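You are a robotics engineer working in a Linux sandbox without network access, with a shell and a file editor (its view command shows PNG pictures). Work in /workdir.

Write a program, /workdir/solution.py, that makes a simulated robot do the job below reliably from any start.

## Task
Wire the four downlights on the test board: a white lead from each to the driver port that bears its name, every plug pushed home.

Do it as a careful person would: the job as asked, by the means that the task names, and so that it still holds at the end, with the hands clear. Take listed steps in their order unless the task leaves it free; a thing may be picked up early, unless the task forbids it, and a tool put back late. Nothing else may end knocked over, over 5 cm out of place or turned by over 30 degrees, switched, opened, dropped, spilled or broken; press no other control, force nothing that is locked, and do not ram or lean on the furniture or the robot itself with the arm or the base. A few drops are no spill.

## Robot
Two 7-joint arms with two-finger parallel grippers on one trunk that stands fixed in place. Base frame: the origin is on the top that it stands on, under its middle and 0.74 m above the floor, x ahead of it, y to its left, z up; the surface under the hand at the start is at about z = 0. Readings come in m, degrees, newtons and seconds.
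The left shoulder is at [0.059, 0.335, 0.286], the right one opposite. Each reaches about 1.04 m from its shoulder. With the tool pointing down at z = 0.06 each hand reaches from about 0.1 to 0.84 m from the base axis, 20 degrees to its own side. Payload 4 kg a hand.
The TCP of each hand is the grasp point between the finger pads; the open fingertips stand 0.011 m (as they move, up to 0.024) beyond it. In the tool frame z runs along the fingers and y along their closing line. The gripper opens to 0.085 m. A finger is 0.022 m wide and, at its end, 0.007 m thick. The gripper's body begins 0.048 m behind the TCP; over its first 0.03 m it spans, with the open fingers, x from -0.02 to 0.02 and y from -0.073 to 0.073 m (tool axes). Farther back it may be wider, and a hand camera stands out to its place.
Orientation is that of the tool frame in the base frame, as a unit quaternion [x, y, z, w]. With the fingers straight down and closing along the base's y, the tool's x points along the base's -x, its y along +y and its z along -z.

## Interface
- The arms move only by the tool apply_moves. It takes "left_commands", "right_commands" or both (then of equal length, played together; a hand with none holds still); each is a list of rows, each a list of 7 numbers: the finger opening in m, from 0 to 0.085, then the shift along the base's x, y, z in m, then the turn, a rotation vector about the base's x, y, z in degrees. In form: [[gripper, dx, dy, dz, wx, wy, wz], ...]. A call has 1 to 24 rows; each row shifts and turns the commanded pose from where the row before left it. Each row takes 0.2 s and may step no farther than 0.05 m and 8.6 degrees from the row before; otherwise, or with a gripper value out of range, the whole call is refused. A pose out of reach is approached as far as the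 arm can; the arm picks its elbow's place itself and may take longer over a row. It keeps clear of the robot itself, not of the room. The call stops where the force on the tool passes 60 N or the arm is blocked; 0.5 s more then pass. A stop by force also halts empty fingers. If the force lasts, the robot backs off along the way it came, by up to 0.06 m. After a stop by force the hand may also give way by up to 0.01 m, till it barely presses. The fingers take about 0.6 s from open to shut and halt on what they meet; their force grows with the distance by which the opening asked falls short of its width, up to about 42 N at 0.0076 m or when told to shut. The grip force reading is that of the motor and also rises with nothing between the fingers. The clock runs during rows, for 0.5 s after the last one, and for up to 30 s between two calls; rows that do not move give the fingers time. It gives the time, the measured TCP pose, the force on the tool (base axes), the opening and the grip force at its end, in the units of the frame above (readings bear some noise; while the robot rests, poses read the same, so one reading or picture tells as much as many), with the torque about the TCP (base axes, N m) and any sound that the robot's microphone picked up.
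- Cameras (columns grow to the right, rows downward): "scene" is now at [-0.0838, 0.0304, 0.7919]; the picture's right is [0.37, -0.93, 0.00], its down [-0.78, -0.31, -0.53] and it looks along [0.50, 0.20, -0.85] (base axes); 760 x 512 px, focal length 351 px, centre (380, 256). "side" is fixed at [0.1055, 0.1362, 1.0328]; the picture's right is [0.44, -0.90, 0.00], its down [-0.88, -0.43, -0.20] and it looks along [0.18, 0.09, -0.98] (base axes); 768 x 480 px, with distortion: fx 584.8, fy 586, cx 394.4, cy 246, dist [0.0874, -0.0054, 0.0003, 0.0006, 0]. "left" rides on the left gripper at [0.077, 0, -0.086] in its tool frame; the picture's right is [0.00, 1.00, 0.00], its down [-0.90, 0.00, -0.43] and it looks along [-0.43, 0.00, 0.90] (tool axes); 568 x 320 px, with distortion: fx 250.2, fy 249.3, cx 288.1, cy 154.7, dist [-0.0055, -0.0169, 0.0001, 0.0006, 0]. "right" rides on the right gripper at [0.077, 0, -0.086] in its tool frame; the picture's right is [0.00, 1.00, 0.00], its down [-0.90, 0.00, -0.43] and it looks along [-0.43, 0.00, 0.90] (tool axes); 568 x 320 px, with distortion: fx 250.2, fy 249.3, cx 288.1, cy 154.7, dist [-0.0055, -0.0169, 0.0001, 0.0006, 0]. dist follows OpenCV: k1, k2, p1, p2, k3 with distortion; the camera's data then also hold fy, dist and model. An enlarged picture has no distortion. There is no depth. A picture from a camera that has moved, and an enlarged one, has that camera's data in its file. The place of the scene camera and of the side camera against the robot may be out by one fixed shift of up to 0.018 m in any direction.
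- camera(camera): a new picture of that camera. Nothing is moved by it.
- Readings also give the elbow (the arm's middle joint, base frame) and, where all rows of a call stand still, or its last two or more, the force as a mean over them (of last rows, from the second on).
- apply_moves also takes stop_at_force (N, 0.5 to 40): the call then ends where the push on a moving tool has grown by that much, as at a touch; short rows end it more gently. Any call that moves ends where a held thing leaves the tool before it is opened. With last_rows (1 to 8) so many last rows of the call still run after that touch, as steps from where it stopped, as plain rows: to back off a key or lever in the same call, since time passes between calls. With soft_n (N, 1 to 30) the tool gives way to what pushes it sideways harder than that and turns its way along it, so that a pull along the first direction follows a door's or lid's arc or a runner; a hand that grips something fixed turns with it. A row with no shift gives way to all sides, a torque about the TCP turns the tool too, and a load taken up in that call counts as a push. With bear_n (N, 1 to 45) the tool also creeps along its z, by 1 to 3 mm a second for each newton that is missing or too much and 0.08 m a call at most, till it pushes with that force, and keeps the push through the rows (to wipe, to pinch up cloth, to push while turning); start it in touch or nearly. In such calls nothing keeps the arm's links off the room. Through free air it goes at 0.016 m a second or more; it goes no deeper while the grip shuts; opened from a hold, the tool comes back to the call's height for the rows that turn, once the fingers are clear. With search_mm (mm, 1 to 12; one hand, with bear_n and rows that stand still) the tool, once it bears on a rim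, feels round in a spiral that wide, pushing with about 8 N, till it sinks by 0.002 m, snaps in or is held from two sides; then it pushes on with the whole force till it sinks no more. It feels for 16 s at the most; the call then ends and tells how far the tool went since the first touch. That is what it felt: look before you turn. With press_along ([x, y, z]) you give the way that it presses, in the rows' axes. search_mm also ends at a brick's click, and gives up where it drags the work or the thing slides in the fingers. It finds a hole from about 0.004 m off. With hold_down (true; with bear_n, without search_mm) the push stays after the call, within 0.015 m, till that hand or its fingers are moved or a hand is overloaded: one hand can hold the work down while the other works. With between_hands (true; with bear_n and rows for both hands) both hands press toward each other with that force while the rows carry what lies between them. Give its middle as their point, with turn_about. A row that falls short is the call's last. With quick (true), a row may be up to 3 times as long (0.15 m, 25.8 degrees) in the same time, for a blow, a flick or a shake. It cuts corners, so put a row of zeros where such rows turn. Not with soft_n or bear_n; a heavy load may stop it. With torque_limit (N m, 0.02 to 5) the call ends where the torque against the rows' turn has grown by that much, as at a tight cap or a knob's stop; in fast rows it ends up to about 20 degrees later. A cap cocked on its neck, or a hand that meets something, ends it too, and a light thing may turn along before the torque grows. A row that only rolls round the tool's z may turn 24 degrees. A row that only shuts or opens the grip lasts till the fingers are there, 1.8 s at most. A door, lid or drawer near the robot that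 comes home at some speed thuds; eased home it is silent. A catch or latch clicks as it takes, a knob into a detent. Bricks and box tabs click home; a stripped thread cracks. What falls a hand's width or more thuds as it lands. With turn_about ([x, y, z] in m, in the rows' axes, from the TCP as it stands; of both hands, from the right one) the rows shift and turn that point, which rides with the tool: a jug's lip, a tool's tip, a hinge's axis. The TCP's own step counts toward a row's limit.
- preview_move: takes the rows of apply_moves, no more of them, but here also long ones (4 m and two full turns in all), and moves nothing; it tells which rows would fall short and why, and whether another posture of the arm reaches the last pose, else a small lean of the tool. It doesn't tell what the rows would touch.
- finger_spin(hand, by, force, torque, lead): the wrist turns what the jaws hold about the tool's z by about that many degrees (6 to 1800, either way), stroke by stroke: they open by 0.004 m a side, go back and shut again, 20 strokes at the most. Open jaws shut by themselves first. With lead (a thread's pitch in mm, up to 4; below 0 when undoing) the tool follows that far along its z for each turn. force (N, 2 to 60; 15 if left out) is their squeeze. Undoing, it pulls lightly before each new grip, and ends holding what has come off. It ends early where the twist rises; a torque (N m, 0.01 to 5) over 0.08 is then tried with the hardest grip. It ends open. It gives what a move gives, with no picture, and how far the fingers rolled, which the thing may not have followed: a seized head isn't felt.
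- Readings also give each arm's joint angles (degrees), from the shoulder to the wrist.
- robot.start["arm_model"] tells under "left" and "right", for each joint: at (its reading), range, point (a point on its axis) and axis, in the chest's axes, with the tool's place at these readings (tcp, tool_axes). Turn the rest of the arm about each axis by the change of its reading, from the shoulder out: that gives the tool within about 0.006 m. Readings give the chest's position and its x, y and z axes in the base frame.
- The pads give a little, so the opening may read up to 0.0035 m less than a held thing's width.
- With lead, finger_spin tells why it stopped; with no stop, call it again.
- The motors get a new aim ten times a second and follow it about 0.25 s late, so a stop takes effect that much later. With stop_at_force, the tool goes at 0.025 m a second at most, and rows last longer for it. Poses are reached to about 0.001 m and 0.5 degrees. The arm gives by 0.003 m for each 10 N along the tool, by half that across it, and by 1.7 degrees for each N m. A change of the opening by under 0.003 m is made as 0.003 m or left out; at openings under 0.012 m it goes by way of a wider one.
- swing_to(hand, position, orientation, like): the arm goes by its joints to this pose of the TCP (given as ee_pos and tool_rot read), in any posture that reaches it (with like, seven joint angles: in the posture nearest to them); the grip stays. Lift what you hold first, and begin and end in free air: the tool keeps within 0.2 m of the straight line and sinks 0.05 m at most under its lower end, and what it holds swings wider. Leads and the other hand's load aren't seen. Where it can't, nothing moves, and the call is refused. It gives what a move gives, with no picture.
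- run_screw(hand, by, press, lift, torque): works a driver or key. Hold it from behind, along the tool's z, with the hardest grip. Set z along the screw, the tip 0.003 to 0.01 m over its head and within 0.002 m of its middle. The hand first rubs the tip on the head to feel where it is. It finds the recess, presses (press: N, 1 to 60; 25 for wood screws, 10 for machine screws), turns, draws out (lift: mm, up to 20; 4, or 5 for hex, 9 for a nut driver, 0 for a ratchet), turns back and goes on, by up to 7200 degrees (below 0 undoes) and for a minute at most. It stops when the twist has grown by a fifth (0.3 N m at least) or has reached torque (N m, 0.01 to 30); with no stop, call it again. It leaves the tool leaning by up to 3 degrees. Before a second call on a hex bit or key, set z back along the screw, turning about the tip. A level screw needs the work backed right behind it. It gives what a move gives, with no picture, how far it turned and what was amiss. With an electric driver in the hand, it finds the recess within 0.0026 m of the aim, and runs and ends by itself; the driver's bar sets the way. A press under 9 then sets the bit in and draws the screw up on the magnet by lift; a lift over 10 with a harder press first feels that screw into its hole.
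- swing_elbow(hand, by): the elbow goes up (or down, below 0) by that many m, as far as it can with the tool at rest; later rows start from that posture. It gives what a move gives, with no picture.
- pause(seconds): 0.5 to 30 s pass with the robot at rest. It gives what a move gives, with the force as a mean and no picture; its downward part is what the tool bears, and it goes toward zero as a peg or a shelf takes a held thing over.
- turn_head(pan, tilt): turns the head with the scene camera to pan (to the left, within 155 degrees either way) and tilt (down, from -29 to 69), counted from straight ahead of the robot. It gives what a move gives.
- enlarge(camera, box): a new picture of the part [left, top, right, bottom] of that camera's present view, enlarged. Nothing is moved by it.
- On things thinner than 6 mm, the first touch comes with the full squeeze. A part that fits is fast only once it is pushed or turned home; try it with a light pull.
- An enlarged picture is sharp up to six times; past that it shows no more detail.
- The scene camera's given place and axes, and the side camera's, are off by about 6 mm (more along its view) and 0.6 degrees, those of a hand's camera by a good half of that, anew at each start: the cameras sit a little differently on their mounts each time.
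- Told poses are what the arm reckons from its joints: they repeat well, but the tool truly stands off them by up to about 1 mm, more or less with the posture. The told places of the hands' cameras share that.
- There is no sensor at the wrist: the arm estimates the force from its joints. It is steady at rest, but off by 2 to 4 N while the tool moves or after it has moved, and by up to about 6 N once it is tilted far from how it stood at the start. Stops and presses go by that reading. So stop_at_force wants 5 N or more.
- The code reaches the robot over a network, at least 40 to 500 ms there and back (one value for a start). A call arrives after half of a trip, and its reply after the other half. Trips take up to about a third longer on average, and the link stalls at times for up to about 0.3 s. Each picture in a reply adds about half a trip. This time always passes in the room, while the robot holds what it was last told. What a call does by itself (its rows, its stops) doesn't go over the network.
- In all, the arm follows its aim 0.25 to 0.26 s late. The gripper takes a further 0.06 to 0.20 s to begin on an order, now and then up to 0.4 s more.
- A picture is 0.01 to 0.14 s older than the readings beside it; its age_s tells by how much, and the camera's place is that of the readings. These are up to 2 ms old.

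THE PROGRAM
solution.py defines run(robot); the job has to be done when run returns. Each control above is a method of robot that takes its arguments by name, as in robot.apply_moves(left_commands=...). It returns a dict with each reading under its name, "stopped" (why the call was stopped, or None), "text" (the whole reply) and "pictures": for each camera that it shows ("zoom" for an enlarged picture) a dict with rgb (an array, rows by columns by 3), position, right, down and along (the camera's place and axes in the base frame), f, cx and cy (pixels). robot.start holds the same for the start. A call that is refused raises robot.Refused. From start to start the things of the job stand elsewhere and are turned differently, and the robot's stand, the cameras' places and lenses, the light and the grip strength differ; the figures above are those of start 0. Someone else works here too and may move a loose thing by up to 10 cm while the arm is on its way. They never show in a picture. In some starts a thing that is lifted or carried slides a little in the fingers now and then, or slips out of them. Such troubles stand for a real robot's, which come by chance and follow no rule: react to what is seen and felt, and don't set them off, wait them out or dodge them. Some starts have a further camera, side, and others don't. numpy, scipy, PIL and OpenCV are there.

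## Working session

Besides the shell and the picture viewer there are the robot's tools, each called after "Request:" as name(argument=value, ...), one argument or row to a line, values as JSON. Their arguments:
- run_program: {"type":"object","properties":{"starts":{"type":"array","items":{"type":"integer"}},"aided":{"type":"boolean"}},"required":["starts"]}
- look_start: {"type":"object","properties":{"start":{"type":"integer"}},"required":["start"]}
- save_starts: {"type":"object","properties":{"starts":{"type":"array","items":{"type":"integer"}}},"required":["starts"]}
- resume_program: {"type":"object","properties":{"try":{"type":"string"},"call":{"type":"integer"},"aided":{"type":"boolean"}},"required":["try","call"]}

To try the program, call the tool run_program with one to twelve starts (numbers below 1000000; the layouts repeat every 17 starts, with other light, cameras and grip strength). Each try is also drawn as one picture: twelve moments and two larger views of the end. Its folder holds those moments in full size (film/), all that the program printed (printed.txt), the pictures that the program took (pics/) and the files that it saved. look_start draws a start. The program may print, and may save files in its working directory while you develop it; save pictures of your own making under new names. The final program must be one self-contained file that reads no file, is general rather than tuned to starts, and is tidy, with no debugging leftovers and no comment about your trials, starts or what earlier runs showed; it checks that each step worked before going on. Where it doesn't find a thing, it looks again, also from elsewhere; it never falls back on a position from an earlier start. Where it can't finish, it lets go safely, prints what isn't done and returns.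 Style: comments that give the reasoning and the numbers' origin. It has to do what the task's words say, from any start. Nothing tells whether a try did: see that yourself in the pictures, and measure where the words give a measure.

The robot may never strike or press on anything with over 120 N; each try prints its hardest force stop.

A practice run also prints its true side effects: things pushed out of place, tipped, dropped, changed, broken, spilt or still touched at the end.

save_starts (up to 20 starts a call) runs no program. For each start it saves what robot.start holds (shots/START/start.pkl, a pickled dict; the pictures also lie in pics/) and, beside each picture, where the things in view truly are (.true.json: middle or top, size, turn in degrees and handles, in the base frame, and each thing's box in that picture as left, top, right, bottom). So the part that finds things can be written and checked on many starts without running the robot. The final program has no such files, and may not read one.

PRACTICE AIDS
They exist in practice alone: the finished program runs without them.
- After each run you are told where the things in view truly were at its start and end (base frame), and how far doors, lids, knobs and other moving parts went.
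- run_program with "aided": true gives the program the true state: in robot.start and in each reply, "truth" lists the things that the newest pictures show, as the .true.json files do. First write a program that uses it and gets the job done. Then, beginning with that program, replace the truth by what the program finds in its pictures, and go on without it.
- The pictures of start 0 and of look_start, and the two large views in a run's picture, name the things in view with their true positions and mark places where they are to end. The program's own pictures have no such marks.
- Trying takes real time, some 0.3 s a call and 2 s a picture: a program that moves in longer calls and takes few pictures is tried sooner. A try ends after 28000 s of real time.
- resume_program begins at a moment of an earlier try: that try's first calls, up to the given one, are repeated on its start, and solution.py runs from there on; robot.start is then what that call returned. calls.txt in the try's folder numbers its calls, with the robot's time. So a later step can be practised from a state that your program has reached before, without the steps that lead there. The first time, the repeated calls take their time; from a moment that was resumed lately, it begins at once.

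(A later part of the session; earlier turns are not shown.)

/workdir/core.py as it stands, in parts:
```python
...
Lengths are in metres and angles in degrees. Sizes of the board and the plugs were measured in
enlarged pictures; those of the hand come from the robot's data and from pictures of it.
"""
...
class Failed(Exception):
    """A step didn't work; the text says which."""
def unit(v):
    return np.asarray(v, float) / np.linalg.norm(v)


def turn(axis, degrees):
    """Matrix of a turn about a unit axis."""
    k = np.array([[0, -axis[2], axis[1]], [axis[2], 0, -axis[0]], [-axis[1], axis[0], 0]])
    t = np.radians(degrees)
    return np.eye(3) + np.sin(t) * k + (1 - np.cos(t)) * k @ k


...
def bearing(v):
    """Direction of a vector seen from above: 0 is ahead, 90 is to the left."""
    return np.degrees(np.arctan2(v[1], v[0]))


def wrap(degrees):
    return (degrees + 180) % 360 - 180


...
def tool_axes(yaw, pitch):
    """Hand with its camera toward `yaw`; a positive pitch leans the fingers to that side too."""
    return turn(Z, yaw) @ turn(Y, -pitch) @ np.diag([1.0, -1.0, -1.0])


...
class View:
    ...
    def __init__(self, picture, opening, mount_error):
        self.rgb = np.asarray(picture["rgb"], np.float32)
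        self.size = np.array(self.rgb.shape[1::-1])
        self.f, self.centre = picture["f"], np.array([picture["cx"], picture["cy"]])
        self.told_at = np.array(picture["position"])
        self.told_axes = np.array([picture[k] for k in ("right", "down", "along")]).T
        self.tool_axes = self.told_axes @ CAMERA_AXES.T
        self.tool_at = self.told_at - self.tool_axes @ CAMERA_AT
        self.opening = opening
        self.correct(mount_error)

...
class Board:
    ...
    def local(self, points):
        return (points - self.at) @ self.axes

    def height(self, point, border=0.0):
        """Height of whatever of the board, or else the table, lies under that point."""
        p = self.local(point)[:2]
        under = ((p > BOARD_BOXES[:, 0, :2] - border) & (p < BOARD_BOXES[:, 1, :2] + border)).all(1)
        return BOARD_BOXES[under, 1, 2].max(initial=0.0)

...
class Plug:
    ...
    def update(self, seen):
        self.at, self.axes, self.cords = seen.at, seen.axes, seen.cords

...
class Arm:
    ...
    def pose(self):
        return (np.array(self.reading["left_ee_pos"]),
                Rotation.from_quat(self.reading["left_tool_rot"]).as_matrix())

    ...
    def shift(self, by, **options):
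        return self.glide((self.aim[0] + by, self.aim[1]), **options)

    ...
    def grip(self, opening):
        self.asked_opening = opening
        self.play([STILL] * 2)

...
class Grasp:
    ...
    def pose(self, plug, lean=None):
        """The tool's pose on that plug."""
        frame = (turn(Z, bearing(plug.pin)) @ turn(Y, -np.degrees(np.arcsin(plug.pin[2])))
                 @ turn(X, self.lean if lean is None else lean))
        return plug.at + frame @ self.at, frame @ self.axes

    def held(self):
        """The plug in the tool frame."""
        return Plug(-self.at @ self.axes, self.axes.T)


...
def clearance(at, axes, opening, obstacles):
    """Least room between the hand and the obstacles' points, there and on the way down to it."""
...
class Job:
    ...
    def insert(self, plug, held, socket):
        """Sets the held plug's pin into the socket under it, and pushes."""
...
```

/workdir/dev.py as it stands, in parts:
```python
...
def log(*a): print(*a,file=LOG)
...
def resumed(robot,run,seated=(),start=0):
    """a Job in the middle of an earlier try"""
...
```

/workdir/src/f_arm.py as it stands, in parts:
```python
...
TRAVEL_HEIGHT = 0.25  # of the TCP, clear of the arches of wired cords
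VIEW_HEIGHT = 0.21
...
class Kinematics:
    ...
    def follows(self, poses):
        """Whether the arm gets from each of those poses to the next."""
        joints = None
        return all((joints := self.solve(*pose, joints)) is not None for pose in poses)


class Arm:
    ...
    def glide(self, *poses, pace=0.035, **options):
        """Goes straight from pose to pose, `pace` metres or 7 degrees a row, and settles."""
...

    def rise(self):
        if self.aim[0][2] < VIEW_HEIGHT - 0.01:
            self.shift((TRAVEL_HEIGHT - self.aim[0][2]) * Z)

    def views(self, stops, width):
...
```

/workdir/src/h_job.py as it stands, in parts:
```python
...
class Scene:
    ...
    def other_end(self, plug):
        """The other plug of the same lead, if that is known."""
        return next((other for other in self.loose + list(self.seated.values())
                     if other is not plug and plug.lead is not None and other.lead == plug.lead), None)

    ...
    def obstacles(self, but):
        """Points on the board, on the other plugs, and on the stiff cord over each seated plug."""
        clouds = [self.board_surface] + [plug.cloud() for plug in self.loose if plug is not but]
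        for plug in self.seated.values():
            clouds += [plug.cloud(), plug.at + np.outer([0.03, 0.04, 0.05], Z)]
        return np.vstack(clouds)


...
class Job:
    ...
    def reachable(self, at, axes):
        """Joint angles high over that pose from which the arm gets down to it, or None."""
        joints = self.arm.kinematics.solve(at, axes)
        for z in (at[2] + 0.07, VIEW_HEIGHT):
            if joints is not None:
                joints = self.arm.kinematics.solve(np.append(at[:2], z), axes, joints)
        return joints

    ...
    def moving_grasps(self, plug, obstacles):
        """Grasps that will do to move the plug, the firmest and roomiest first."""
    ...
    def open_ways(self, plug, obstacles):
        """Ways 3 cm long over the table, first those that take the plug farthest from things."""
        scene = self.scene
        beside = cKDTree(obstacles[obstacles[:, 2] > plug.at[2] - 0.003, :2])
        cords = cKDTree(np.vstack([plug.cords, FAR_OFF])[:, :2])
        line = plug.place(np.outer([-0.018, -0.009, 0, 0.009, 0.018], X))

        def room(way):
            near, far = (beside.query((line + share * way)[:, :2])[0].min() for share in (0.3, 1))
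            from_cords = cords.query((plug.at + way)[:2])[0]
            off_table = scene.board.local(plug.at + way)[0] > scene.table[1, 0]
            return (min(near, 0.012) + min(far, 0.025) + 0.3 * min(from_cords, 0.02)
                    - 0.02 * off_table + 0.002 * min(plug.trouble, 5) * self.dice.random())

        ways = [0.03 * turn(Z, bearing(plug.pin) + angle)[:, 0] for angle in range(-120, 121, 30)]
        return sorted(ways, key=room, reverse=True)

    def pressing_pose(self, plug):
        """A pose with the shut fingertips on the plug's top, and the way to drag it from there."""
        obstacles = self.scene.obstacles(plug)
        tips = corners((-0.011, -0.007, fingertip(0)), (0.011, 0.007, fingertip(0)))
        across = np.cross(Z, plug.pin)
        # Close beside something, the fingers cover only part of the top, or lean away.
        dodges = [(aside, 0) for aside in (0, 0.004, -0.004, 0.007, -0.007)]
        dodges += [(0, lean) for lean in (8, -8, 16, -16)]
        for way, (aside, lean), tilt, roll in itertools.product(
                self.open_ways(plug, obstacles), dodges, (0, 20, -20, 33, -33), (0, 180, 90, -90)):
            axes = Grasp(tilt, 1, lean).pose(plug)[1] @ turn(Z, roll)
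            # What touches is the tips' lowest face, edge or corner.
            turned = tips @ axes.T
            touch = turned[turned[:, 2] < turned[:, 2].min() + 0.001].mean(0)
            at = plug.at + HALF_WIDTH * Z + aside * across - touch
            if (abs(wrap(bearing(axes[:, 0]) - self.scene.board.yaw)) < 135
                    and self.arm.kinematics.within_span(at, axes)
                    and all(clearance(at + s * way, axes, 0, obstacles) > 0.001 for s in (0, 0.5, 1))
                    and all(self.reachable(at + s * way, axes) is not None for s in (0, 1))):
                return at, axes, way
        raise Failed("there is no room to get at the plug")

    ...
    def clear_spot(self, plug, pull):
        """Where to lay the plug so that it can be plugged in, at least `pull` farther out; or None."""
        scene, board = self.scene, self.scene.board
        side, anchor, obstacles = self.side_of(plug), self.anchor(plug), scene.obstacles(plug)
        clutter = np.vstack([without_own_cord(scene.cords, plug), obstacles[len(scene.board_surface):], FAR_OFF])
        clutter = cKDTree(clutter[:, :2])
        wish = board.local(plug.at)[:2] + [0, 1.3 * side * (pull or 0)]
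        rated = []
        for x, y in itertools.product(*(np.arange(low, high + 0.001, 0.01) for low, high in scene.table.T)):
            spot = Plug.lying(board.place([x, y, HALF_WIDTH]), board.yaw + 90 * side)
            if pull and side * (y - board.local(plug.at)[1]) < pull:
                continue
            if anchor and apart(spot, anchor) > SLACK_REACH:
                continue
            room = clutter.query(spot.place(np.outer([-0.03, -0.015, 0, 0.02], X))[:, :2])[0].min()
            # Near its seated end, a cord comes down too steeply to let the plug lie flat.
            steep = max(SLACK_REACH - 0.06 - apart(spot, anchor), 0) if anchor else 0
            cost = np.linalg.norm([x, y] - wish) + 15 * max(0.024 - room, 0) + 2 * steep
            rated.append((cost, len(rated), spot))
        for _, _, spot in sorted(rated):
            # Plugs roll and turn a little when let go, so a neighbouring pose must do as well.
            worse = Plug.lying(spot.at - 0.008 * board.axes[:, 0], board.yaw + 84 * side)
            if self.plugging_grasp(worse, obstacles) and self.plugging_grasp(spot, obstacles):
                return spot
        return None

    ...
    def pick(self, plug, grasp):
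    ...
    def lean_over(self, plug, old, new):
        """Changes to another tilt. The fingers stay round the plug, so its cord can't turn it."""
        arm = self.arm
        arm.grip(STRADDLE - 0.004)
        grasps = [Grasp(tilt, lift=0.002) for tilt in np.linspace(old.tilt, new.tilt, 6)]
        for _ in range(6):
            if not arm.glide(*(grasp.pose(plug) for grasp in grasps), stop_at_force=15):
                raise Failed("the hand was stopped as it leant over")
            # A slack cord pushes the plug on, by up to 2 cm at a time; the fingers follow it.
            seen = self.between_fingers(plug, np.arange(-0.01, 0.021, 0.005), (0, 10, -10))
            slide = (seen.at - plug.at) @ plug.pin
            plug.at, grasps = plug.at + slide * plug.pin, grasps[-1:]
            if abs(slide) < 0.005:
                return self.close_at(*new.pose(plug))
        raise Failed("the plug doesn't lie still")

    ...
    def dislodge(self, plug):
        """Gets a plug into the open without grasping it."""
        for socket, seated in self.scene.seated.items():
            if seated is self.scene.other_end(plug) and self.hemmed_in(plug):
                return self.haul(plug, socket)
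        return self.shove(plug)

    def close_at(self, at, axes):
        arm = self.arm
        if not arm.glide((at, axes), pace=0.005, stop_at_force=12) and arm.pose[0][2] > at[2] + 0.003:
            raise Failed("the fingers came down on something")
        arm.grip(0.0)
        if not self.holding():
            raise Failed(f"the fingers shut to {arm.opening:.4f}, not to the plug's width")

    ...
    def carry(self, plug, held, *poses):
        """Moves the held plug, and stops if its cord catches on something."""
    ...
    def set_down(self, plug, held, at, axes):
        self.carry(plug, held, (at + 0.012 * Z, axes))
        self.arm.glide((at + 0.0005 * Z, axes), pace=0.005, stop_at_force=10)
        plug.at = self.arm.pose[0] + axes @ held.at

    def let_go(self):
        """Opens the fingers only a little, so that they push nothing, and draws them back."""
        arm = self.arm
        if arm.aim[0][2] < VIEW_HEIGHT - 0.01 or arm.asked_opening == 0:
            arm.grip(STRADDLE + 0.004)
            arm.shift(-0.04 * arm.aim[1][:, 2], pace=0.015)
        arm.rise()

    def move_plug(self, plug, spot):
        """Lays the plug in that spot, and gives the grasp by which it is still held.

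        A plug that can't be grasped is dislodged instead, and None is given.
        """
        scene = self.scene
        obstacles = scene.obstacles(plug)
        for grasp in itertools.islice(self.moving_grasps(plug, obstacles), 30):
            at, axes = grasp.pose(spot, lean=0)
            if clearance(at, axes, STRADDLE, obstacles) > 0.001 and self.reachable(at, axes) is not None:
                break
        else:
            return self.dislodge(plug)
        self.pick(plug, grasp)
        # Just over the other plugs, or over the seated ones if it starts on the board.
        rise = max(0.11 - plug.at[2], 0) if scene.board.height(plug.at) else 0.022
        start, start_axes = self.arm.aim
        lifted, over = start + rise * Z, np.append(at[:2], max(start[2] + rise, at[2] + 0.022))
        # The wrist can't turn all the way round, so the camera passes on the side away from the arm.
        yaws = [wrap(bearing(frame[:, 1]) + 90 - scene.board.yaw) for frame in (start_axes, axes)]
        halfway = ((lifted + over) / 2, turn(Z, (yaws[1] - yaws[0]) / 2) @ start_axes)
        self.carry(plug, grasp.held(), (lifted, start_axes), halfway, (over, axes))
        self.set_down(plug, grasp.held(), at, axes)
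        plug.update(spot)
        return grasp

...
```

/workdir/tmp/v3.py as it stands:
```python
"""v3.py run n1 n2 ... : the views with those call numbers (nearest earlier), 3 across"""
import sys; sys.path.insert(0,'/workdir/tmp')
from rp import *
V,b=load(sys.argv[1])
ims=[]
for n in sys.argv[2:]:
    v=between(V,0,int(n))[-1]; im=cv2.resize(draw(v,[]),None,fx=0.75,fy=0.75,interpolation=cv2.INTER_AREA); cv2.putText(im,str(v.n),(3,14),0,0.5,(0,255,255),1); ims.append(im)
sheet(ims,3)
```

```bash
cd /workdir; python lg.py 032_start72 380 1200 | cut -c1-420; grep -E "^      # 11(2[4-9]|3[0-5]) " runs/032_start72/log.txt | cut -c7-200
```

```text
 mv (0.286,0.119 h-95 p-15) (0.353,0.171 h-90) @392 t0 c1 l-16 LEAN btw6.2 btw5.8 btw5.2 btw5.1 btw5.3 btw5.2 <FAILED lean_over the plug doesn't lie still @ 414> |S13
 mv (0.349,0.139 h-60) (0.363,0.171 h-90) @434 t-40 c1 LEAN btw10.7/err[-0.9, 4.7, 14.6] btw9.8/err[0.9, 2.5, 11.4] btw7.9/err[1.4, 1.4, 10.5] btw7.9/err[1.6, 1.3, 9.5] btw7.2/err[1.4, 1.5, 9.5] btw9.4/err[0.7, 2.9, 9.6] <FAILED lean_over the plug doesn't lie still @ 456> |S17
 mv (0.365,0.129 h-65 p19) (0.363,0.171 h-90) @480 t0 c1 l-8 LEAN IN (0.363,0.170 h-90) 5 @494 {499 went: [0.0044, -0.0011, -0.0141]  z 0.071} HAND [-8.4 -0.5 -0.7] true-est [0.3 1.4 0.3] tilt 4 @ 500 {504 thud z 0.2505} gapNone <FAILED secure the plug doesn't stand in its socket @ 508> |S16 *[15]0.312,0.273 h122
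 shove (0.312,0.273,0.010 h122 p-20) @528 |S17 *[15]0.301,0.275 h137
 mv (0.301,0.275 h137 p-18) (0.353,0.221 h-90) @558 t20 c-1 {570 thud z 0.2506} |S17 *[15]0.316,0.252 h178
 mv (0.316,0.252 h178 p-8) (0.384,0.231 h-90) @591 t20 c-1 <FAILED close_at the fingers shut to 0.0172, not to the plug's width @ 597> |S12
 mv (0.316,0.252,0.010 h176 p-9) (0.384,0.231 h-90) @616 t20 c1 {623 REACH: row 19 (row 19: joint 6, 7 at its end (1 is at the shoulder); short by 0.002 m and 3.0 degrees) z 0.0538} <FAILED carry the hand was stopped with the plug in it @ 623> {626 REACH: row 3 (row 3: joint 6, 7 at its end (1 is at the shoulder); short by 0.032 m and 0.0 degrees) z 0.1553} {627 REACH: row 1 (row 1: joint 6, 7 at its end (1 is at the
 shove (0.333,0.251 h117 p-9) @648 {652 stopped in row 9: FORCE z 0.0402} {653 stopped in row 4: the force on the tool passed its limit at 60 N (the readings are from after the stop) z 0.0386} |S17 *[15]0.327,0.252 h122
 mv (0.328,0.252 h122) (0.373,0.231 h-90) @678 t0 c1 f0.008 LEAN btw-12.7 btw-12.7 btw-12.8 btw-12.6 btw-12.4 btw-12.7 <FAILED lean_over the plug doesn't lie still @ 701> |S17 *[15]0.355,0.337,0.014 h9
 mv (0.355,0.337,0.011 h9 p-5) (0.404,0.251 h-90) @725 t-20 c1 <FAILED close_at the fingers shut to 0.0179, not to the plug's width @ 731> |S12
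 mv (0.355,0.336,0.013 h9 p-6) (0.404,0.251 h-90) @750 t-40 c1 {759 stopped in row 4: FORCE z 0.0318} LEAN btw-12.7 btw-12.5 btw-12.1 btw-12.0 btw-12.6 btw-12.0 <FAILED lean_over the plug doesn't lie still @ 772> |S17 *[15]0.391,0.338 h-5
 shove (0.391,0.337,0.010 h-5 p-7) @796 {800 stopped in row 9: FORCE z 0.0419} {801 stopped in row 12: the force on the tool passed its limit at 60 N (the readings are from after the stop) z 0.038} |S16
 mv (0.383,0.317 h-16 p-9) (0.423,0.261 h-90) @825 t0 c1 <FAILED close_at the fingers shut to 0.0175, not to the plug's width @ 831> |S12
 mv (0.383,0.317,0.010 h-15 p-10) (0.423,0.261 h-90) @875 t0 c1 f-0.008 <FAILED close_at the fingers shut to 0.0179, not to the plug's width @ 881> |S12
 shove (0.383,0.318 h-14 p-8) @900 {904 stopped in row 10: FORCE z 0.0422} |S16 *[15]0.375,0.315 h-10
 mv (0.376,0.316 h-10 p-8) (0.423,0.261 h-90) @929 t0 c1 l-8 LEAN btw-5.8/err[-0.1, 0.1, 4.5] btw-5.8/err[0.4, 0.4, 3.5] btw-6.1/err[0.2, 0.3, 3.5] btw-5.7/err[0.3, 0.6, 3.5] btw-6.1/err[0.3, 0.5, 3.5] btw-5.6/err[0.4, 0.9, 3.5] <FAILED lean_over the plug doesn't lie still @ 951> |S17
 mv (0.416,0.300 h-26 p-7) (0.423,0.261 h-90) @975 t0 c1 LEAN btw1.7/err[0.2, 2.7, 10.4] IN (0.423,0.259 h-90) 5 @989 HAND [ 1.2 -0.7 -0.1] true-est [8.9 0.4 0.8] tilt 10 @ 992 {994 went: [0.0056, -0.0025, 0.0] z 0.084} HAND [1.2 0.1 0.5] true-est [8.1 1.1 1.3] tilt 10 @ 995 <FAILED carry the hand was stopped with the plug in it @ 996> |S17 *[15]0.352,0.254 h-129 PICK btw0.5/err[0.7, 0.2, 3.9] <FAILED close_at the fi
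 shove (0.353,0.254 h-129 p10) @1051 {1055 stopped in row 9: FORCE z 0.0428} |S17 *[15]0.347,0.259 h-127
 PICK IN (0.348,0.259 h-127) 5 @1087 HAND [ 1.5 -0.5 -0.5] true-est [0.6 1. 1.1] tilt 8 @ 1090 {1092 went: [0.0044, -0.0004, -0.0096]  z 0.0735} HAND [-3.3 -0.1 -0.3] true-est [0.6 0.7 0.4] tilt 14 @ 1093 gapNone <FAILED secure the plug doesn't stand in its socket @ 1101> |S16 *[15]0.313,0.267 h135
 mv (0.313,0.267 h134 p-6) (0.373,0.231 h-90) @1121 t40 c1 l-8 btw0.7/err[-0.6, -2.0, 3.9] {1128 REACH: row 14 (row 14: joint 4 at its end (1 is at the shoulder); short by 0.001 m and 5.0 degrees) z 0.0489} <FAILED carry the hand was stopped with the plug in it @ 1128> {1132 stopped: the force on the tool passed its limit at 70 N (the readings are from after the stop) z 0.2377} {1133 stopped: the force on the tool pa
 mv (0.276,0.225 h87) (0.334,0.221 h-90) @1187 shove (0.276,0.225 h87) @1187 {1191 stopped in row 9: FORCE z 0.0391} |S16 *[15]0.286,0.224 h83
# 1125 2280.8 apply 2 {'stop_at_force': 15} [0.3189, 0.2549, 0.0454] F [0.8, -4.4, -0.6] o 0.0208 q [59, 50, 39, 113, -11, 56, -150]
# 1126 2282.8 apply 5 {'stop_at_force': 12} [0.3192, 0.2552, 0.0278] F [0.9, -3.3, 1.1] o 0.0208 q [58, 53, 38, 113, -12, 54, -150]
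# 1127 2284.4 apply 2  [0.3188, 0.2547, 0.0278] F [2.3, -2.6, 2.3] o 0.0133 q [58, 53, 38, 113, -12, 54, -150]
# 1128 2288.7 apply 24 {'stop_at_force': 15} [0.338, 0.2509, 0.0489] F [-1.6, -1.2, -2.1] o 0.0133 q [89, 49, 50, 145, 24, 2, -131] left hand out of reach, approached as far as the arm can: row 
# 1129 2290.3 apply 2  [0.338, 0.2506, 0.0489] F [-1.8, -1.2, -2.3] o 0.0256 q [89, 49, 50, 145, 24, 2, -131]
# 1130 2292.2 apply 4  [0.3212, 0.2347, 0.0819] F [-0.7, -1.5, -4.5] o 0.0256 q [96, 41, 52, 143, 23, 13, -131]
# 1131 2295.1 apply 6  [0.3149, 0.2483, 0.2376] F [-15.4, 19.0, -32.6] o 0.0268 q [125, 0, 68, 134, 41, 61, -139]
# 1132 2297.0 swing 0  [0.3085, 0.2388, 0.2377] F [-6.5, 14.3, -18.8] o 0.0272 q [122, 1, 66, 132, 37, 61, -136] stopped (left hand): the force on the tool passed its limit at 70 N (the readings
# 1133 2299.4 swing 0  [0.3089, 0.2384, 0.2353] F [-6.3, 12.3, -19.7] o 0.0268 q [111, 2, 57, 130, 34, 61, -127] stopped (left hand): the force on the tool passed its limit at 66 N (the readings
# 1134 2301.7 apply 11  [0.3396, 0.224, 0.2271] F [-6.7, 9.6, -15.4] o 0.0852 q [100, -6, 63, 127, 23, 50, -82] stopped in row 6 (left hand): the force on the tool passed its limit at 62 N (the 
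# 1135 2304.2 swing 0  [0.3392, 0.2298, 0.2278] F [-8.5, 4.3, -15.0] o 0.0852 q [81, -3, 48, 126, 18, 50, -72] stopped (left hand): the force on the tool passed its limit at 64 N (the readings a
```

```bash
cd /workdir; cp -r src tmp/src_bak3; cat > solution.py <<'EOF'
import sys,os
sys.path.insert(0,'/workdir')
import dev,core,numpy as np,cv2
from core import *
S=int(os.getcwd().split('start')[-1])
FR=[]
def snap(robot,arm,name):
    pic=robot.camera(camera='right')['pictures']['right']
    v=(arm.pose[0]-np.array(pic['position']))@np.array([pic[k] for k in('right','down','along')]).T
    u=np.array([pic['cx'],pic['cy']])+pic['f']*v[:2]/v[2]
    im=robot.enlarge(camera='right',box=[u[0]-48,u[1]-27,u[0]+48,u[1]+27])['pictures']['zoom']['rgb']
    im=cv2.resize(np.ascontiguousarray(im[...,::-1]),(426,240),interpolation=cv2.INTER_AREA); cv2.putText(im,name,(3,14),0,0.5,(0,255,255),1)
    FR.append(im); f=FR+[im*0]*(-len(FR)%3)
    cv2.imwrite('obs.png',np.vstack([np.hstack(f[i:i+3]) for i in range(0,len(f),3)]))
def body(robot):
    job=dev.resumed(robot,'032_start71',range(8),S); arm,scene=job.arm,job.scene; board=scene.board
    arm.asked_opening=0
    R=core.tool_axes(90,88)
    robot.swing_to(hand='right',position=[0.36,0.08,0.20],orientation=Rotation.from_matrix(R).as_quat().tolist())
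    snap(robot,arm,'held')
    arm.grip(0.03); snap(robot,arm,'open')
    z=arm.aim[1][:,2]; y=arm.aim[1][:,1]; y=y*np.sign(y[2])
    dev.log('back',arm.shift(-0.08*z,stop_at_force=12)); snap(robot,arm,'stop')
    arm.shift(0.02*z); snap(robot,arm,'slack')
    arm.grip(0.085); snap(robot,arm,'wide')
    ok=arm.shift(-0.08*z,stop_at_force=12); dev.log('back',ok); snap(robot,arm,'back wide')
    for s in (-1,1):
        if ok: break
        arm.shift(0.02*z); arm.shift(0.03*s*y); snap(robot,arm,f'side {s}')
        ok=arm.shift(-0.08*z,stop_at_force=12); dev.log('back',s,ok); snap(robot,arm,'back')
def run(robot): dev.run(robot,body)
EOF
```

```text
(no output)
```

Request:
resume_program(
  try="032_start71",
  call=483,
  aided=true,
)

```text
start 71: the program ran to its end; ended at 978 s after 26 calls; force stops 0; side effects: none; picture: runs/034_start71/film.png
truly, at the start (base frame, m): light lead middle [0.423, 0.413, 0.003]; lead plug middle [0.421, 0.157, 0.007], turned 41.0 degrees; lead plug middle [0.425, 0.668, 0.007], turned 76.0 degrees; light lead middle [0.346, 0.21, 0.003]; lead plug middle [0.322, -0.04, 0.007], turned 37.0 degrees; lead plug middle [0.393, 0.456, 0.007], turned -39.0 degrees; light lead middle [0.361, 0.319, 0.003]; lead plug middle [0.369, 0.064, 0.007], turned -174.0 degrees; lead plug middle [0.35, 0.574, 0.007], turned 137.0 degrees; light lead middle [0.299, 0.318, 0.003]; lead plug middle [0.3, 0.063, 0.007], turned 68.0 degrees; lead plug middle [0.299, 0.574, 0.007], turned 143.0 degrees
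truly, at the end (base frame, m): light lead middle [0.239, 0.429, 0.076]; lead plug middle [0.213, 0.287, 0.058], turned 180.0 degrees; lead plug middle [0.23, 0.6, 0.055], turned 2.0 degrees; light lead middle [0.275, 0.194, 0.104]; lead plug middle [0.23, 0.02, 0.055], turned 179.0 degrees; lead plug middle [0.213, 0.333, 0.058], turned 1.0 degrees; light lead middle [0.249, 0.284, 0.058]; lead plug middle [0.23, 0.14, 0.055], turned 180.0 degrees; lead plug middle [0.213, 0.379, 0.059], turned 3.0 degrees; light lead middle [0.307, 0.372, 0.097]; lead plug middle [0.214, 0.242, 0.059], turned 177.0 degrees; lead plug middle [0.231, 0.48, 0.055], turned 0.0 degrees
```

```bash
cd /workdir; cut -c1-200 runs/034_start71/log.txt | grep -v '^    !'
```

```text
      # 1 946.4 pause 0 {'seconds': 0.5} [0.3379, 0.4206, 0.1674] F [-2.9, 3.9, 0.1] o 0.0025 q [-9, 48, 1, 86, 8, 100, -64]
  board [0.2118 0.3107 0.0001] 0.09820596029656406 {0: 6, 1: 7, 2: 4, 3: 5, 6: 0, 7: 1, 4: 2, 5: 3} [ 0.0012 -0.0009 -0.0015  0.003   0.0013 -0.0016]
      # 2 953.1 swing 0  [0.3379, 0.4206, 0.1675] F [-3.0, 4.1, 0.4] o 0.0025 q [-9, 48, 1, 86, 8, 100, -64]
      # 5 955.8 apply 2  [0.3379, 0.4206, 0.1675] F [-2.8, 3.7, 0.2] o 0.0305 q [-9, 48, 1, 86, 8, 100, -64]
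      # 8 959.7 apply 4 {'stop_at_force': 12} [0.3664, 0.4185, 0.1878] F [-6.5, 0.7, -1.9] o 0.0305 q [-8, 50, 2, 78, 7, 107, -64] stopped in row 2 (left hand): the force on the tool changed by as muc
back False
      # 11 961.9 apply 2  [0.3518, 0.4206, 0.1778] F [-1.5, 3.3, 1.3] o 0.0305 q [-8, 49, 2, 83, 8, 103, -64]
      # 14 964.6 apply 2  [0.3513, 0.4204, 0.1775] F [-3.9, 2.9, 0.4] o 0.0843 q [-8, 49, 2, 83, 8, 103, -64]
      # 17 967.5 apply 4 {'stop_at_force': 12} [0.3567, 0.4199, 0.1827] F [-7.0, 1.5, -2.5] o 0.084 q [-8, 50, 2, 81, 8, 105, -63] stopped in row 1 (left hand): the force on the tool changed by as muc
back False
      # 20 969.9 apply 2  [0.3432, 0.4209, 0.1718] F [-2.1, 3.3, 2.0] o 0.0848 q [-8, 49, 2, 85, 7, 101, -64]
      # 21 971.2 apply 2  [0.3595, 0.4114, 0.1482] F [-2.8, 3.5, 1.5] o 0.0848 q [-7, 52, 2, 82, 6, 101, -65]
      # 24 976.5 apply 4 {'stop_at_force': 12} [0.4253, 0.4114, 0.1941] F [-1.9, 3.2, 0.1] o 0.0848 q [-6, 56, 3, 63, 6, 116, -63]
back -1 True
real 62 calls 26
```

View /workdir/runs/034_start71/obs.png

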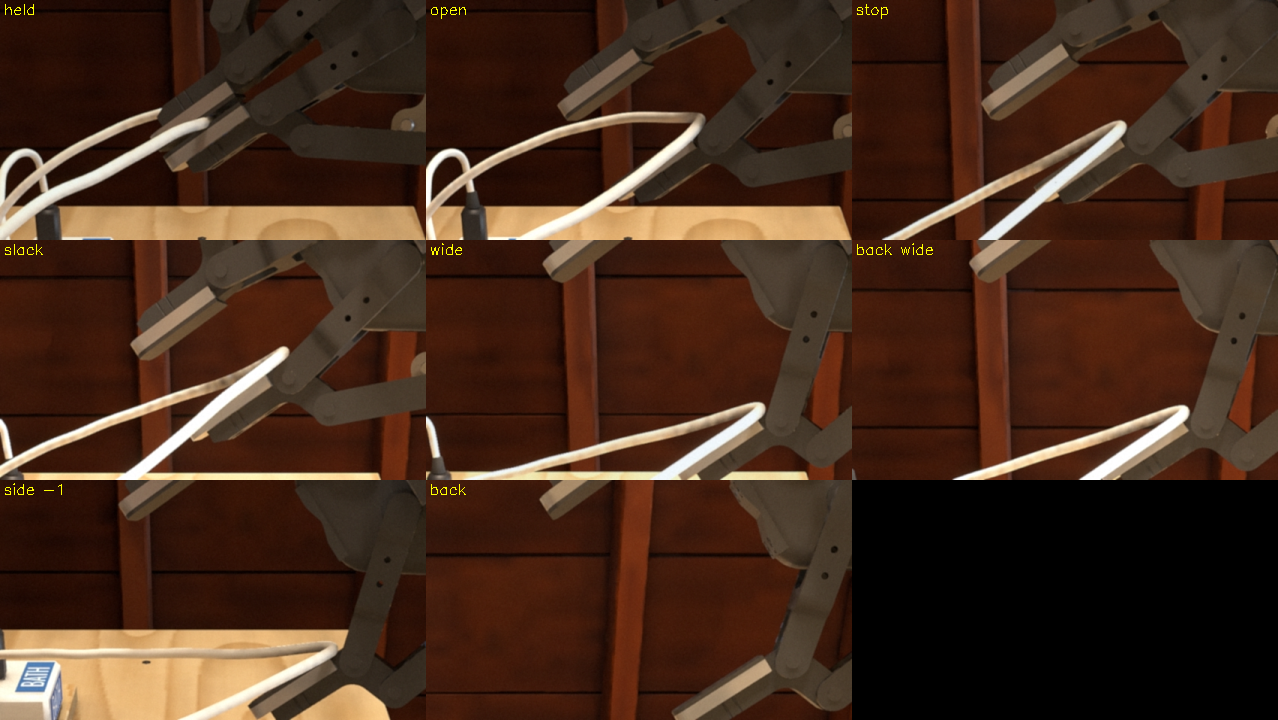

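```bash
cd /workdir; python lg.py 032_start66 0 330 | cut -c1-420; grep "survey @" runs/032_start66/log.txt | head -6 | cut -c1-260
```

```text
 |S44 *[?]0.401,-0.126 h-88 *[?]0.339,-0.061 h-89 *[?]0.353,0.014 h-90 *[?]0.322,0.145 h-87 *[?]0.386,0.387 h92 *[?]0.330,0.452 h91 *[?]0.349,0.527 h90 *[?]0.289,0.657 h94
 mv (0.321,0.145 h-87) (0.333,0.314 h-90) @74 t0 c1 u0.005 LEAN btw0.2/err[0.3, 1.9, 3.3] IN (0.333,0.314 h-90) 4 @88 {89 stopped in row 15: FORCE z 0.1197} <FAILED carry the hand was stopped with the plug in it @ 89> x x x x x x x x x x x x x x x x x x x x x x x x x x x x x x x x x x x x x x x x x x x x x x x x |S269 ONLY 7/8 *[0]0.319,0.325 h-75
  survey @ 26 70 8 of 8 | *[?]0.401,-0.126 h-88 *[?]0.339,-0.061 h-89 *[?]0.353,0.014 h-90 *[?]0.322,0.145 h-87 *[?]0.386,0.387 h92 *[?]0.330,0.452 h91 *[?]0.349,0.527 h90 *[?]0.289,0.657 h94
  survey @ 96 365 7 of 8 | [1]0.401,-0.126 h-88 [3]0.339,-0.061 h-89 [2]0.353,0.014 h-90 *[0]0.319,0.325 h-75 [1]0.386,0.387 h92 [3]0.330,0.452 h91 [2]0.349,0.527 h90
  survey @ 395 479 8 of 8 | [4]0.401,-0.126 h-88 *[5]0.347,-0.046 h-87 [6]0.353,0.014 h-90 *[?]0.133,0.327,0.020 h34 *[?]0.123,0.351,0.023 h4 [4]0.386,0.387 h92 [6]0.349,0.527 h90 *[?]0.343,0.679 h89
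  survey @ 487 551 8 of 8 | [7]0.401,-0.126 h-88 [?]0.347,-0.046 h-87 [8]0.353,0.014 h-90 [?]0.133,0.328,0.021 h35 [?]0.123,0.351,0.024 h-178 [7]0.386,0.387 h92 [8]0.349,0.527 h90 [?]0.343,0.679 h89
  survey @ 559 635 8 of 8 | [9]0.401,-0.126 h-88 [12]0.347,-0.046 h-87 [10]0.353,0.014 h-90 [12]0.133,0.328,0.021 h35 [11]0.123,0.351,0.024 h-178 [9]0.386,0.387 h92 [10]0.349,0.527 h90 [11]0.343,0.679 h89
  survey @ 643 683 8 of 8 | [14]0.401,-0.126 h-88 [13]0.347,-0.046 h-87 [15]0.353,0.014 h-90 [13]0.134,0.329,0.021 h35 [16]0.125,0.352,0.022 h5 [14]0.386,0.387 h92 [15]0.349,0.527 h90 [16]0.343,0.679 h89
```

View /workdir/runs/032_start66/film.png

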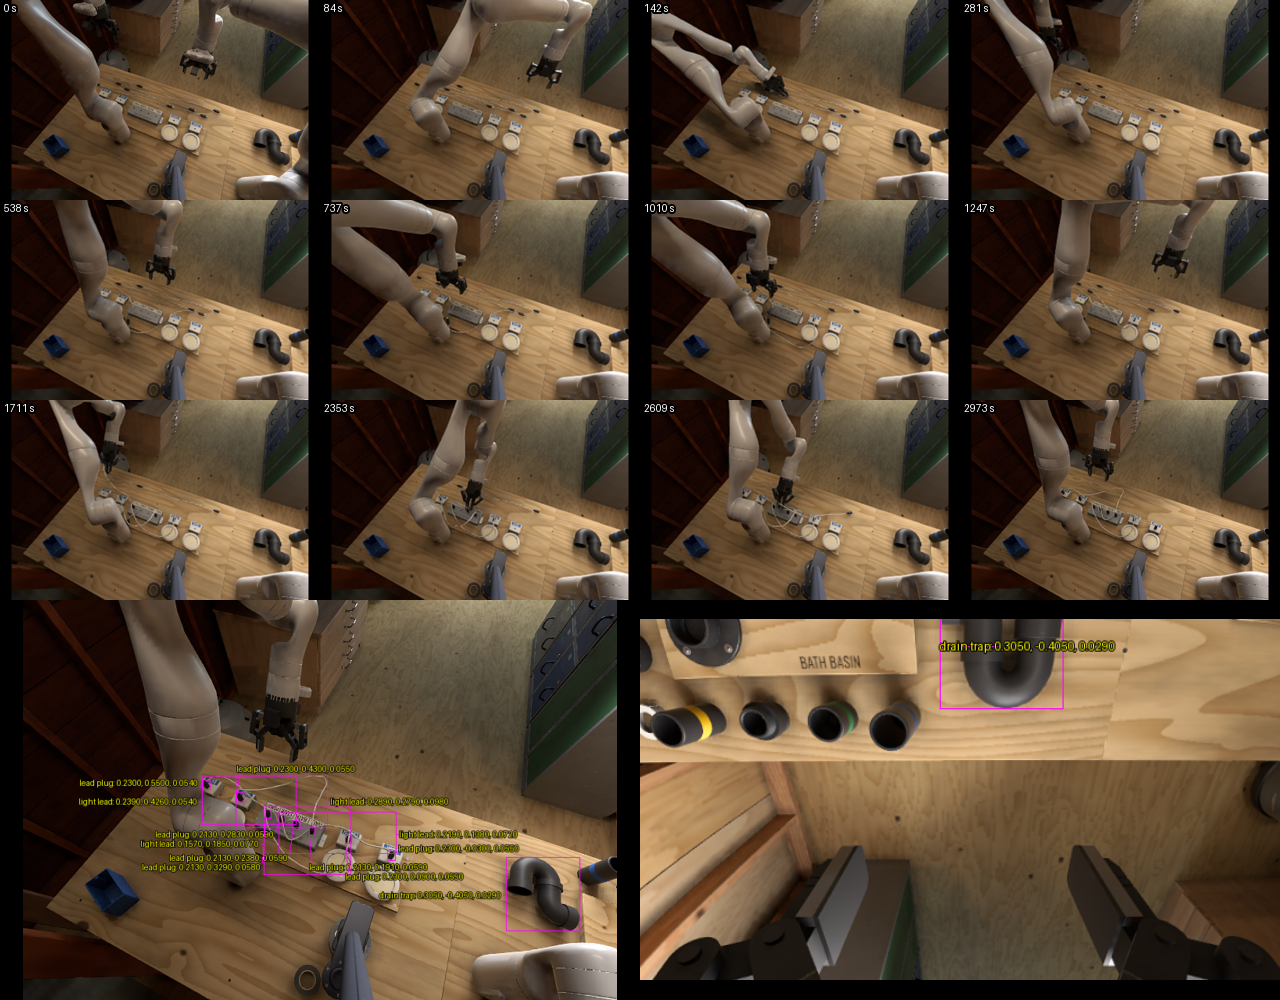

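```bash
cd /workdir; python lg.py 032_start72 0 392 | cut -c1-300; python tmp/v3.py 032_start72 378 380 382 384 392 470 472 497 500
```

```text
 |S44 *[?]0.293,-0.099 h-93 *[?]0.421,-0.082 h-94 *[?]0.342,0.002 h-95 *[?]0.411,0.008 h-93 *[?]0.320,0.412 h87 *[?]0.369,0.426 h99 *[?]0.384,0.512 h86 *[?]0.425,0.520 h88
 PICK IN (0.320,0.413 h87) G(t40 c1 l0 f0.001 u0.0005) 7 @80 snap gap-0.7 |S16 *[0]0.290,-0.078 h-94
 mv (0.290,-0.078 h-94) (0.373,-0.039 h-90) @114 t0 c1 l-16 LEAN btw3.2 IN (0.373,-0.042 h-90) 1 @128 snap HAND [-5.6 -0.3 0.5] true-est [-1.2 1.4 0.7] tilt 2 @ 134 gap-0.5 |S12
 PICK IN (0.384,0.512 h85) 2 @168 snap gap-0.9 |S20 *[7]0.352,0.044 h-98
 PICK IN (0.353,0.044 h-98) 4 @212 snap gap-0.2 |S16 *[10]0.303,0.406 h81
 PICK IN (0.422,-0.080 h-90) 0 @252 snap gap-0.6 |S20 *[13]0.372,0.042 h-59 *[12]0.297,0.380 h96
 mv (0.297,0.380 h96) (0.374,0.331 h90) @290 t0 c1 l8 LEAN btw5.8/err[-0.8, -0.8, 7.5] btw6.6/err[-1.2, -2.5, 7.4] btw5.4/err[-0.7, -2.9, 7.4] btw6.3/err[-1.6, -2.2, 7.4] btw6.7/err[-1.6, -2.9, 7.5] btw4.4/err[-1.7, -1.3, 5.4] IN (0.374,0.366 h90) 6 @314 snap HAND [-7.4 -0. -0.2] true-est [1.5 0.7 0
 PICK IN (0.433,0.538 h60) G(t40 c1 l0 f0.001 u0.0005) 3 @358 {363 went: [0.0008, 0.0002, -0.0026] z 0.0722} snap gap-1.6 |S16 *[15]0.285,0.119 h-95
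 mv (0.286,0.119 h-95 p-15) (0.353,0.171 h-90) @392 t0 c1 l-16
```

View /workdir/tmp/m.png

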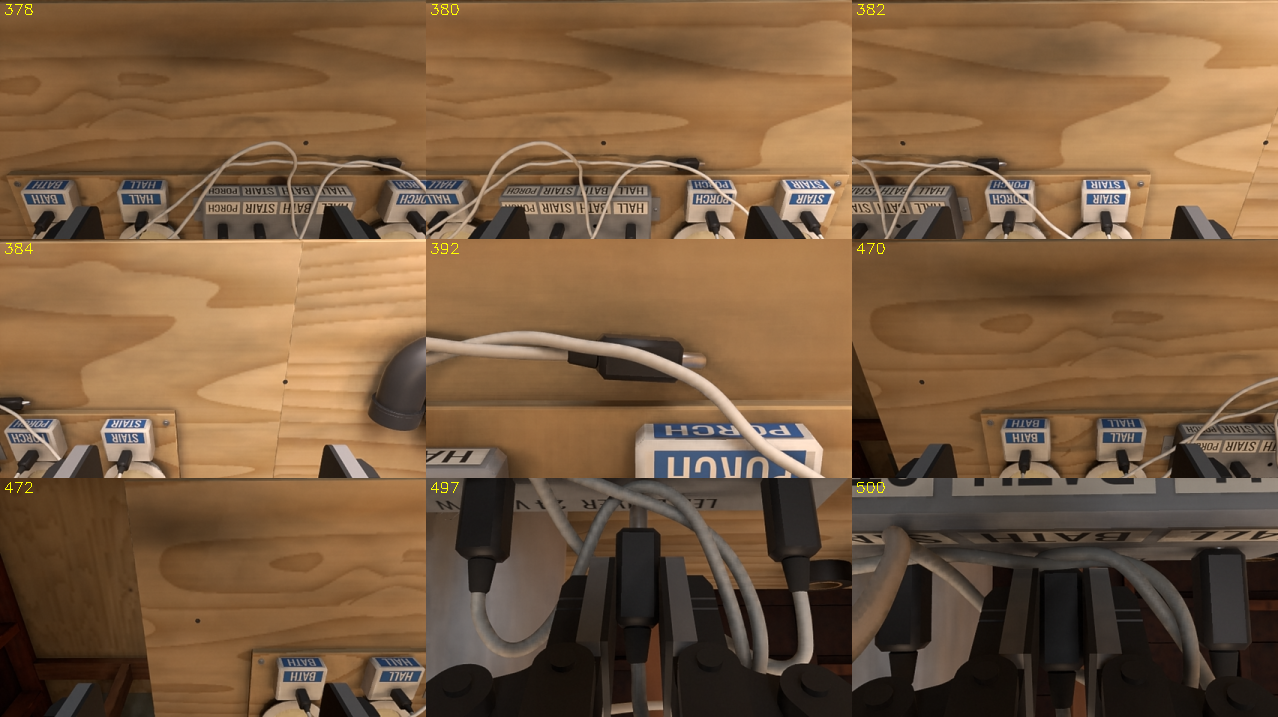

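```bash
cd /workdir; python - <<'EOF'
import glob,re
for f in sorted(glob.glob('runs/0[23]*/log.txt')):
    L=open(f).read().split('\n')
    for i,l in enumerate(L):
        if l.startswith(('> plug_in','> reseat')):
            seg=[]
            for m in L[i+1:]:
                seg.append(m)
                if m.startswith(('  gap','FAILED','>')): break
            last=seg[-1]
            snap=any('snap' in m for m in seg)
            g=last.split()[2] if last.startswith('  gap') else None
            if last.startswith('  gap') and (g=='None' or float(g)>1.5 or not snap):
                pushes=[re.search(r'\] F|$',m) and re.search(r'\} \[(.*?)\]',m)[1].split(',')[2] for m in seg if 'bear_n' in m and m.startswith('      #')]
                hands=[re.search(r'\[(.*?)\]',m)[1].split()[0] for m in seg if m.startswith('  in_hand')]
                print(f.split('/')[1],l.split()[1],'sock',last.split()[1],'snap' if snap else '----','gap',g,'z',pushes,'slid',hands)
EOF
```

```text
023_start39 plug_in sock 4 ---- gap 2.6 z [' 0.0674', ' 0.0668'] slid ['-0.7', '-5.6']
024_start48 reseat sock 7 ---- gap 5.0 z [' 0.0697', ' 0.0686'] slid ['0.1', '-5.4']
024_start48 reseat sock 7 ---- gap 5.8 z [' 0.0696', ' 0.0682'] slid ['0.3', '-6.2']
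024_start48 reseat sock 7 ---- gap 5.6 z [' 0.0665', ' 0.066'] slid ['0.8', '-9.5']
024_start48 reseat sock 7 ---- gap 5.8 z [' 0.07', ' 0.0687'] slid ['0.3', '-6.1']
028_start61 plug_in sock 2 ---- gap 4.1 z [' 0.0633', ' 0.0628'] slid ['-0.2', '-4.7']
032_start34 plug_in sock 1 ---- gap 3.4 z [' 0.0728', ' 0.0641'] slid ['0.', '-0.7']
032_start35 plug_in sock 5 ---- gap 3.6 z [' 0.0769', ' 0.0683'] slid ['-0.', '-0.3']
032_start64 plug_in sock 7 ---- gap 3.1 z [' 0.0675', ' 0.0671'] slid ['-0.2', '-6.2']
032_start65 plug_in sock 7 ---- gap 3.8 z [' 0.0771', ' 0.0685'] slid ['0.4', '-0.6']
032_start66 plug_in sock 7 ---- gap None z [' 0.0709'] slid ['-2.1']
032_start66 plug_in sock 1 ---- gap 2.9 z [' 0.0629', ' 0.0624'] slid ['-0.8', '-4.']
032_start66 plug_in sock 6 ---- gap 1.8 z [' 0.0669', ' 0.066'] slid ['0.7', '-6.6']
032_start66 reseat sock 6 snap gap 1.6 z [' 0.0696', ' 0.0688'] slid ['0.1', '-6.4']
032_start67 plug_in sock 4 ---- gap 4.3 z [' 0.0771', ' 0.0685'] slid ['0.4', '-0.5']
032_start72 plug_in sock 5 ---- gap None z [' 0.071', ' 0.0692'] slid ['3.4', '-8.4']
032_start72 plug_in sock 5 ---- gap None z [' 0.0735', ' 0.072'] slid ['1.5', '-3.3']
```

```bash
cd /workdir; python - <<'EOF'
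import re
def sub(path, old, new, count=1):
    s=open(path).read()
    assert s.count(old)>=1, (path, old)
    open(path,'w').write(s.replace(old,new,count))
F='src/f_arm.py'; H='src/h_job.py'
sub(F,'''    def rise(self):
        if self.aim[0][2] < VIEW_HEIGHT - 0.01:
            self.shift((TRAVEL_HEIGHT - self.aim[0][2]) * Z)
''','''    def withdraw(self, way):
        """Moves the empty hand that way, and shakes off a cord that catches behind a finger's pad."""
        goal = self.aim[0] + way
        # The notch there is shallow: the cord slips out once the finger has given way sideways.
        # Which finger it is can't be felt, so the lower one is tried first, then each in turn.
        lower = 1 if self.aim[1][2, 1] < 0 else -1
        for side in lower * np.array([1, -2, 3, -4, 2, 0]):
            self.glide((goal, self.aim[1]), stop_at_force=12)
            if not self.reading["stopped"]:
                return
            self.shift(-0.015 * unit(way), stop_at_force=12)
            at, axes = self.aim
            self.asked_opening = max(self.asked_opening, 0.04)
            self.glide((at + 0.02 * side * axes[:, 1], axes @ turn(X, -20 * side)), stop_at_force=12)
        raise Failed("the hand is caught on something")

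    def rise(self):
        if self.aim[0][2] < VIEW_HEIGHT - 0.01:
            self.withdraw((TRAVEL_HEIGHT - self.aim[0][2]) * Z)
''')
sub(H,'''            arm.shift(-0.04 * arm.aim[1][:, 2], pace=0.015)
''','''            arm.withdraw(-0.04 * arm.aim[1][:, 2])
''')
# clear_spot: don't push the far end off the table
sub(H,'''        wish = board.local(plug.at)[:2] + [0, 1.3 * side * (pull or 0)]
        rated = []''','''        now, other = board.local(plug.at)[:2], scene.other_end(plug)
        wish = now + [0, 1.3 * side * (pull or 0)]
        far_end = board.local(other.at)[1] if other else now[1] - side * LEAD_LENGTH
        spare = max(-side * (scene.table[int(side < 0), 1] - far_end), 0)
        rated = []''')
sub(H,'''            if pull and side * (y - board.local(plug.at)[1]) < pull:
''','''            if pull and side * (y - now[1]) < pull:
''')
sub(H,'''            cost = np.linalg.norm([x, y] - wish) + 15 * max(0.024 - room, 0) + 2 * steep
''','''            # Moved toward its loose other end, it pushes that end on, maybe off the table.
            push = 0 if anchor else max(side * (now[1] - y), 0)
            cost = (np.linalg.norm([x, y] - wish) + 15 * max(0.024 - room, 0) + 2 * steep
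                    + push + 5 * max(push - spare, 0))
''')
sub(H,'''            if abs(slide) < 0.005:
                return self.close_at(*new.pose(plug))''','''            if abs(slide) < 0.005 + 0.0005 * tries:
                return self.close_at(*new.pose(plug))''')
sub(H,'''        for _ in range(6):
            if not arm.glide(*(grasp''','''        for tries in range(6):
            if not arm.glide(*(grasp''')
sub(H,'''    def move_plug(self, plug, spot):
''','''    def moving_way(self, plug, grasp, spot):
        """The poses from over the plug to over that spot."""
        board = self.scene.board
        (start, start_axes), (at, axes) = grasp.pose(plug), grasp.pose(spot, lean=0)
        # Just over the other plugs, or over the seated ones if it starts on the board.
        lifted = start + (max(0.11 - plug.at[2], 0) if board.height(plug.at) else 0.022) * Z
        over = np.append(at[:2], max(lifted[2], at[2] + 0.022))
        # The wrist can't turn all the way round, so the camera passes on the side away from the arm.
        first, last = (wrap(bearing(frame[:, 1]) + 90 - board.yaw) for frame in (start_axes, axes))
        return [(lifted + share * (over - lifted), turn(Z, share * (last - first)) @ start_axes)
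                for share in (0, 0.25, 0.5, 0.75)] + [(over, axes)]

    def move_plug(self, plug, spot):
''')
s=open(H).read()
a=s.index('        scene = self.scene\n        obstacles = scene.obstacles(plug)\n        for grasp in itertools.islice')
b=s.index('        self.set_down(plug, grasp.held(), at, axes)\n        plug.update(spot)')
s=s[:a]+'''        obstacles = self.scene.obstacles(plug)
        for grasp in itertools.islice(self.moving_grasps(plug, obstacles), 30):
            way, (at, axes) = self.moving_way(plug, grasp, spot), grasp.pose(spot, lean=0)
            if (clearance(at, axes, STRADDLE, obstacles) > 0.001
                    and self.arm.kinematics.follows(way) and self.reachable(at, axes) is not None):
                break
        else:
            return self.dislodge(plug)
        self.pick(plug, grasp)
        self.carry(plug, grasp.held(), *way)
'''+s[b:]
open(H,'w').write(s)
EOF
grep -n "def insert" -A 50 src/h_job.py | head -5
```

```text
499:    def insert(self, plug, held, socket):
500-        """Sets the held plug's pin into the socket under it, and pushes."""
501-        arm, board = self.arm, self.scene.board
502-        axes = arm.aim[1]
503-        # The camera can't see well how far off the pin is, so further tries go nearer and farther.
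```

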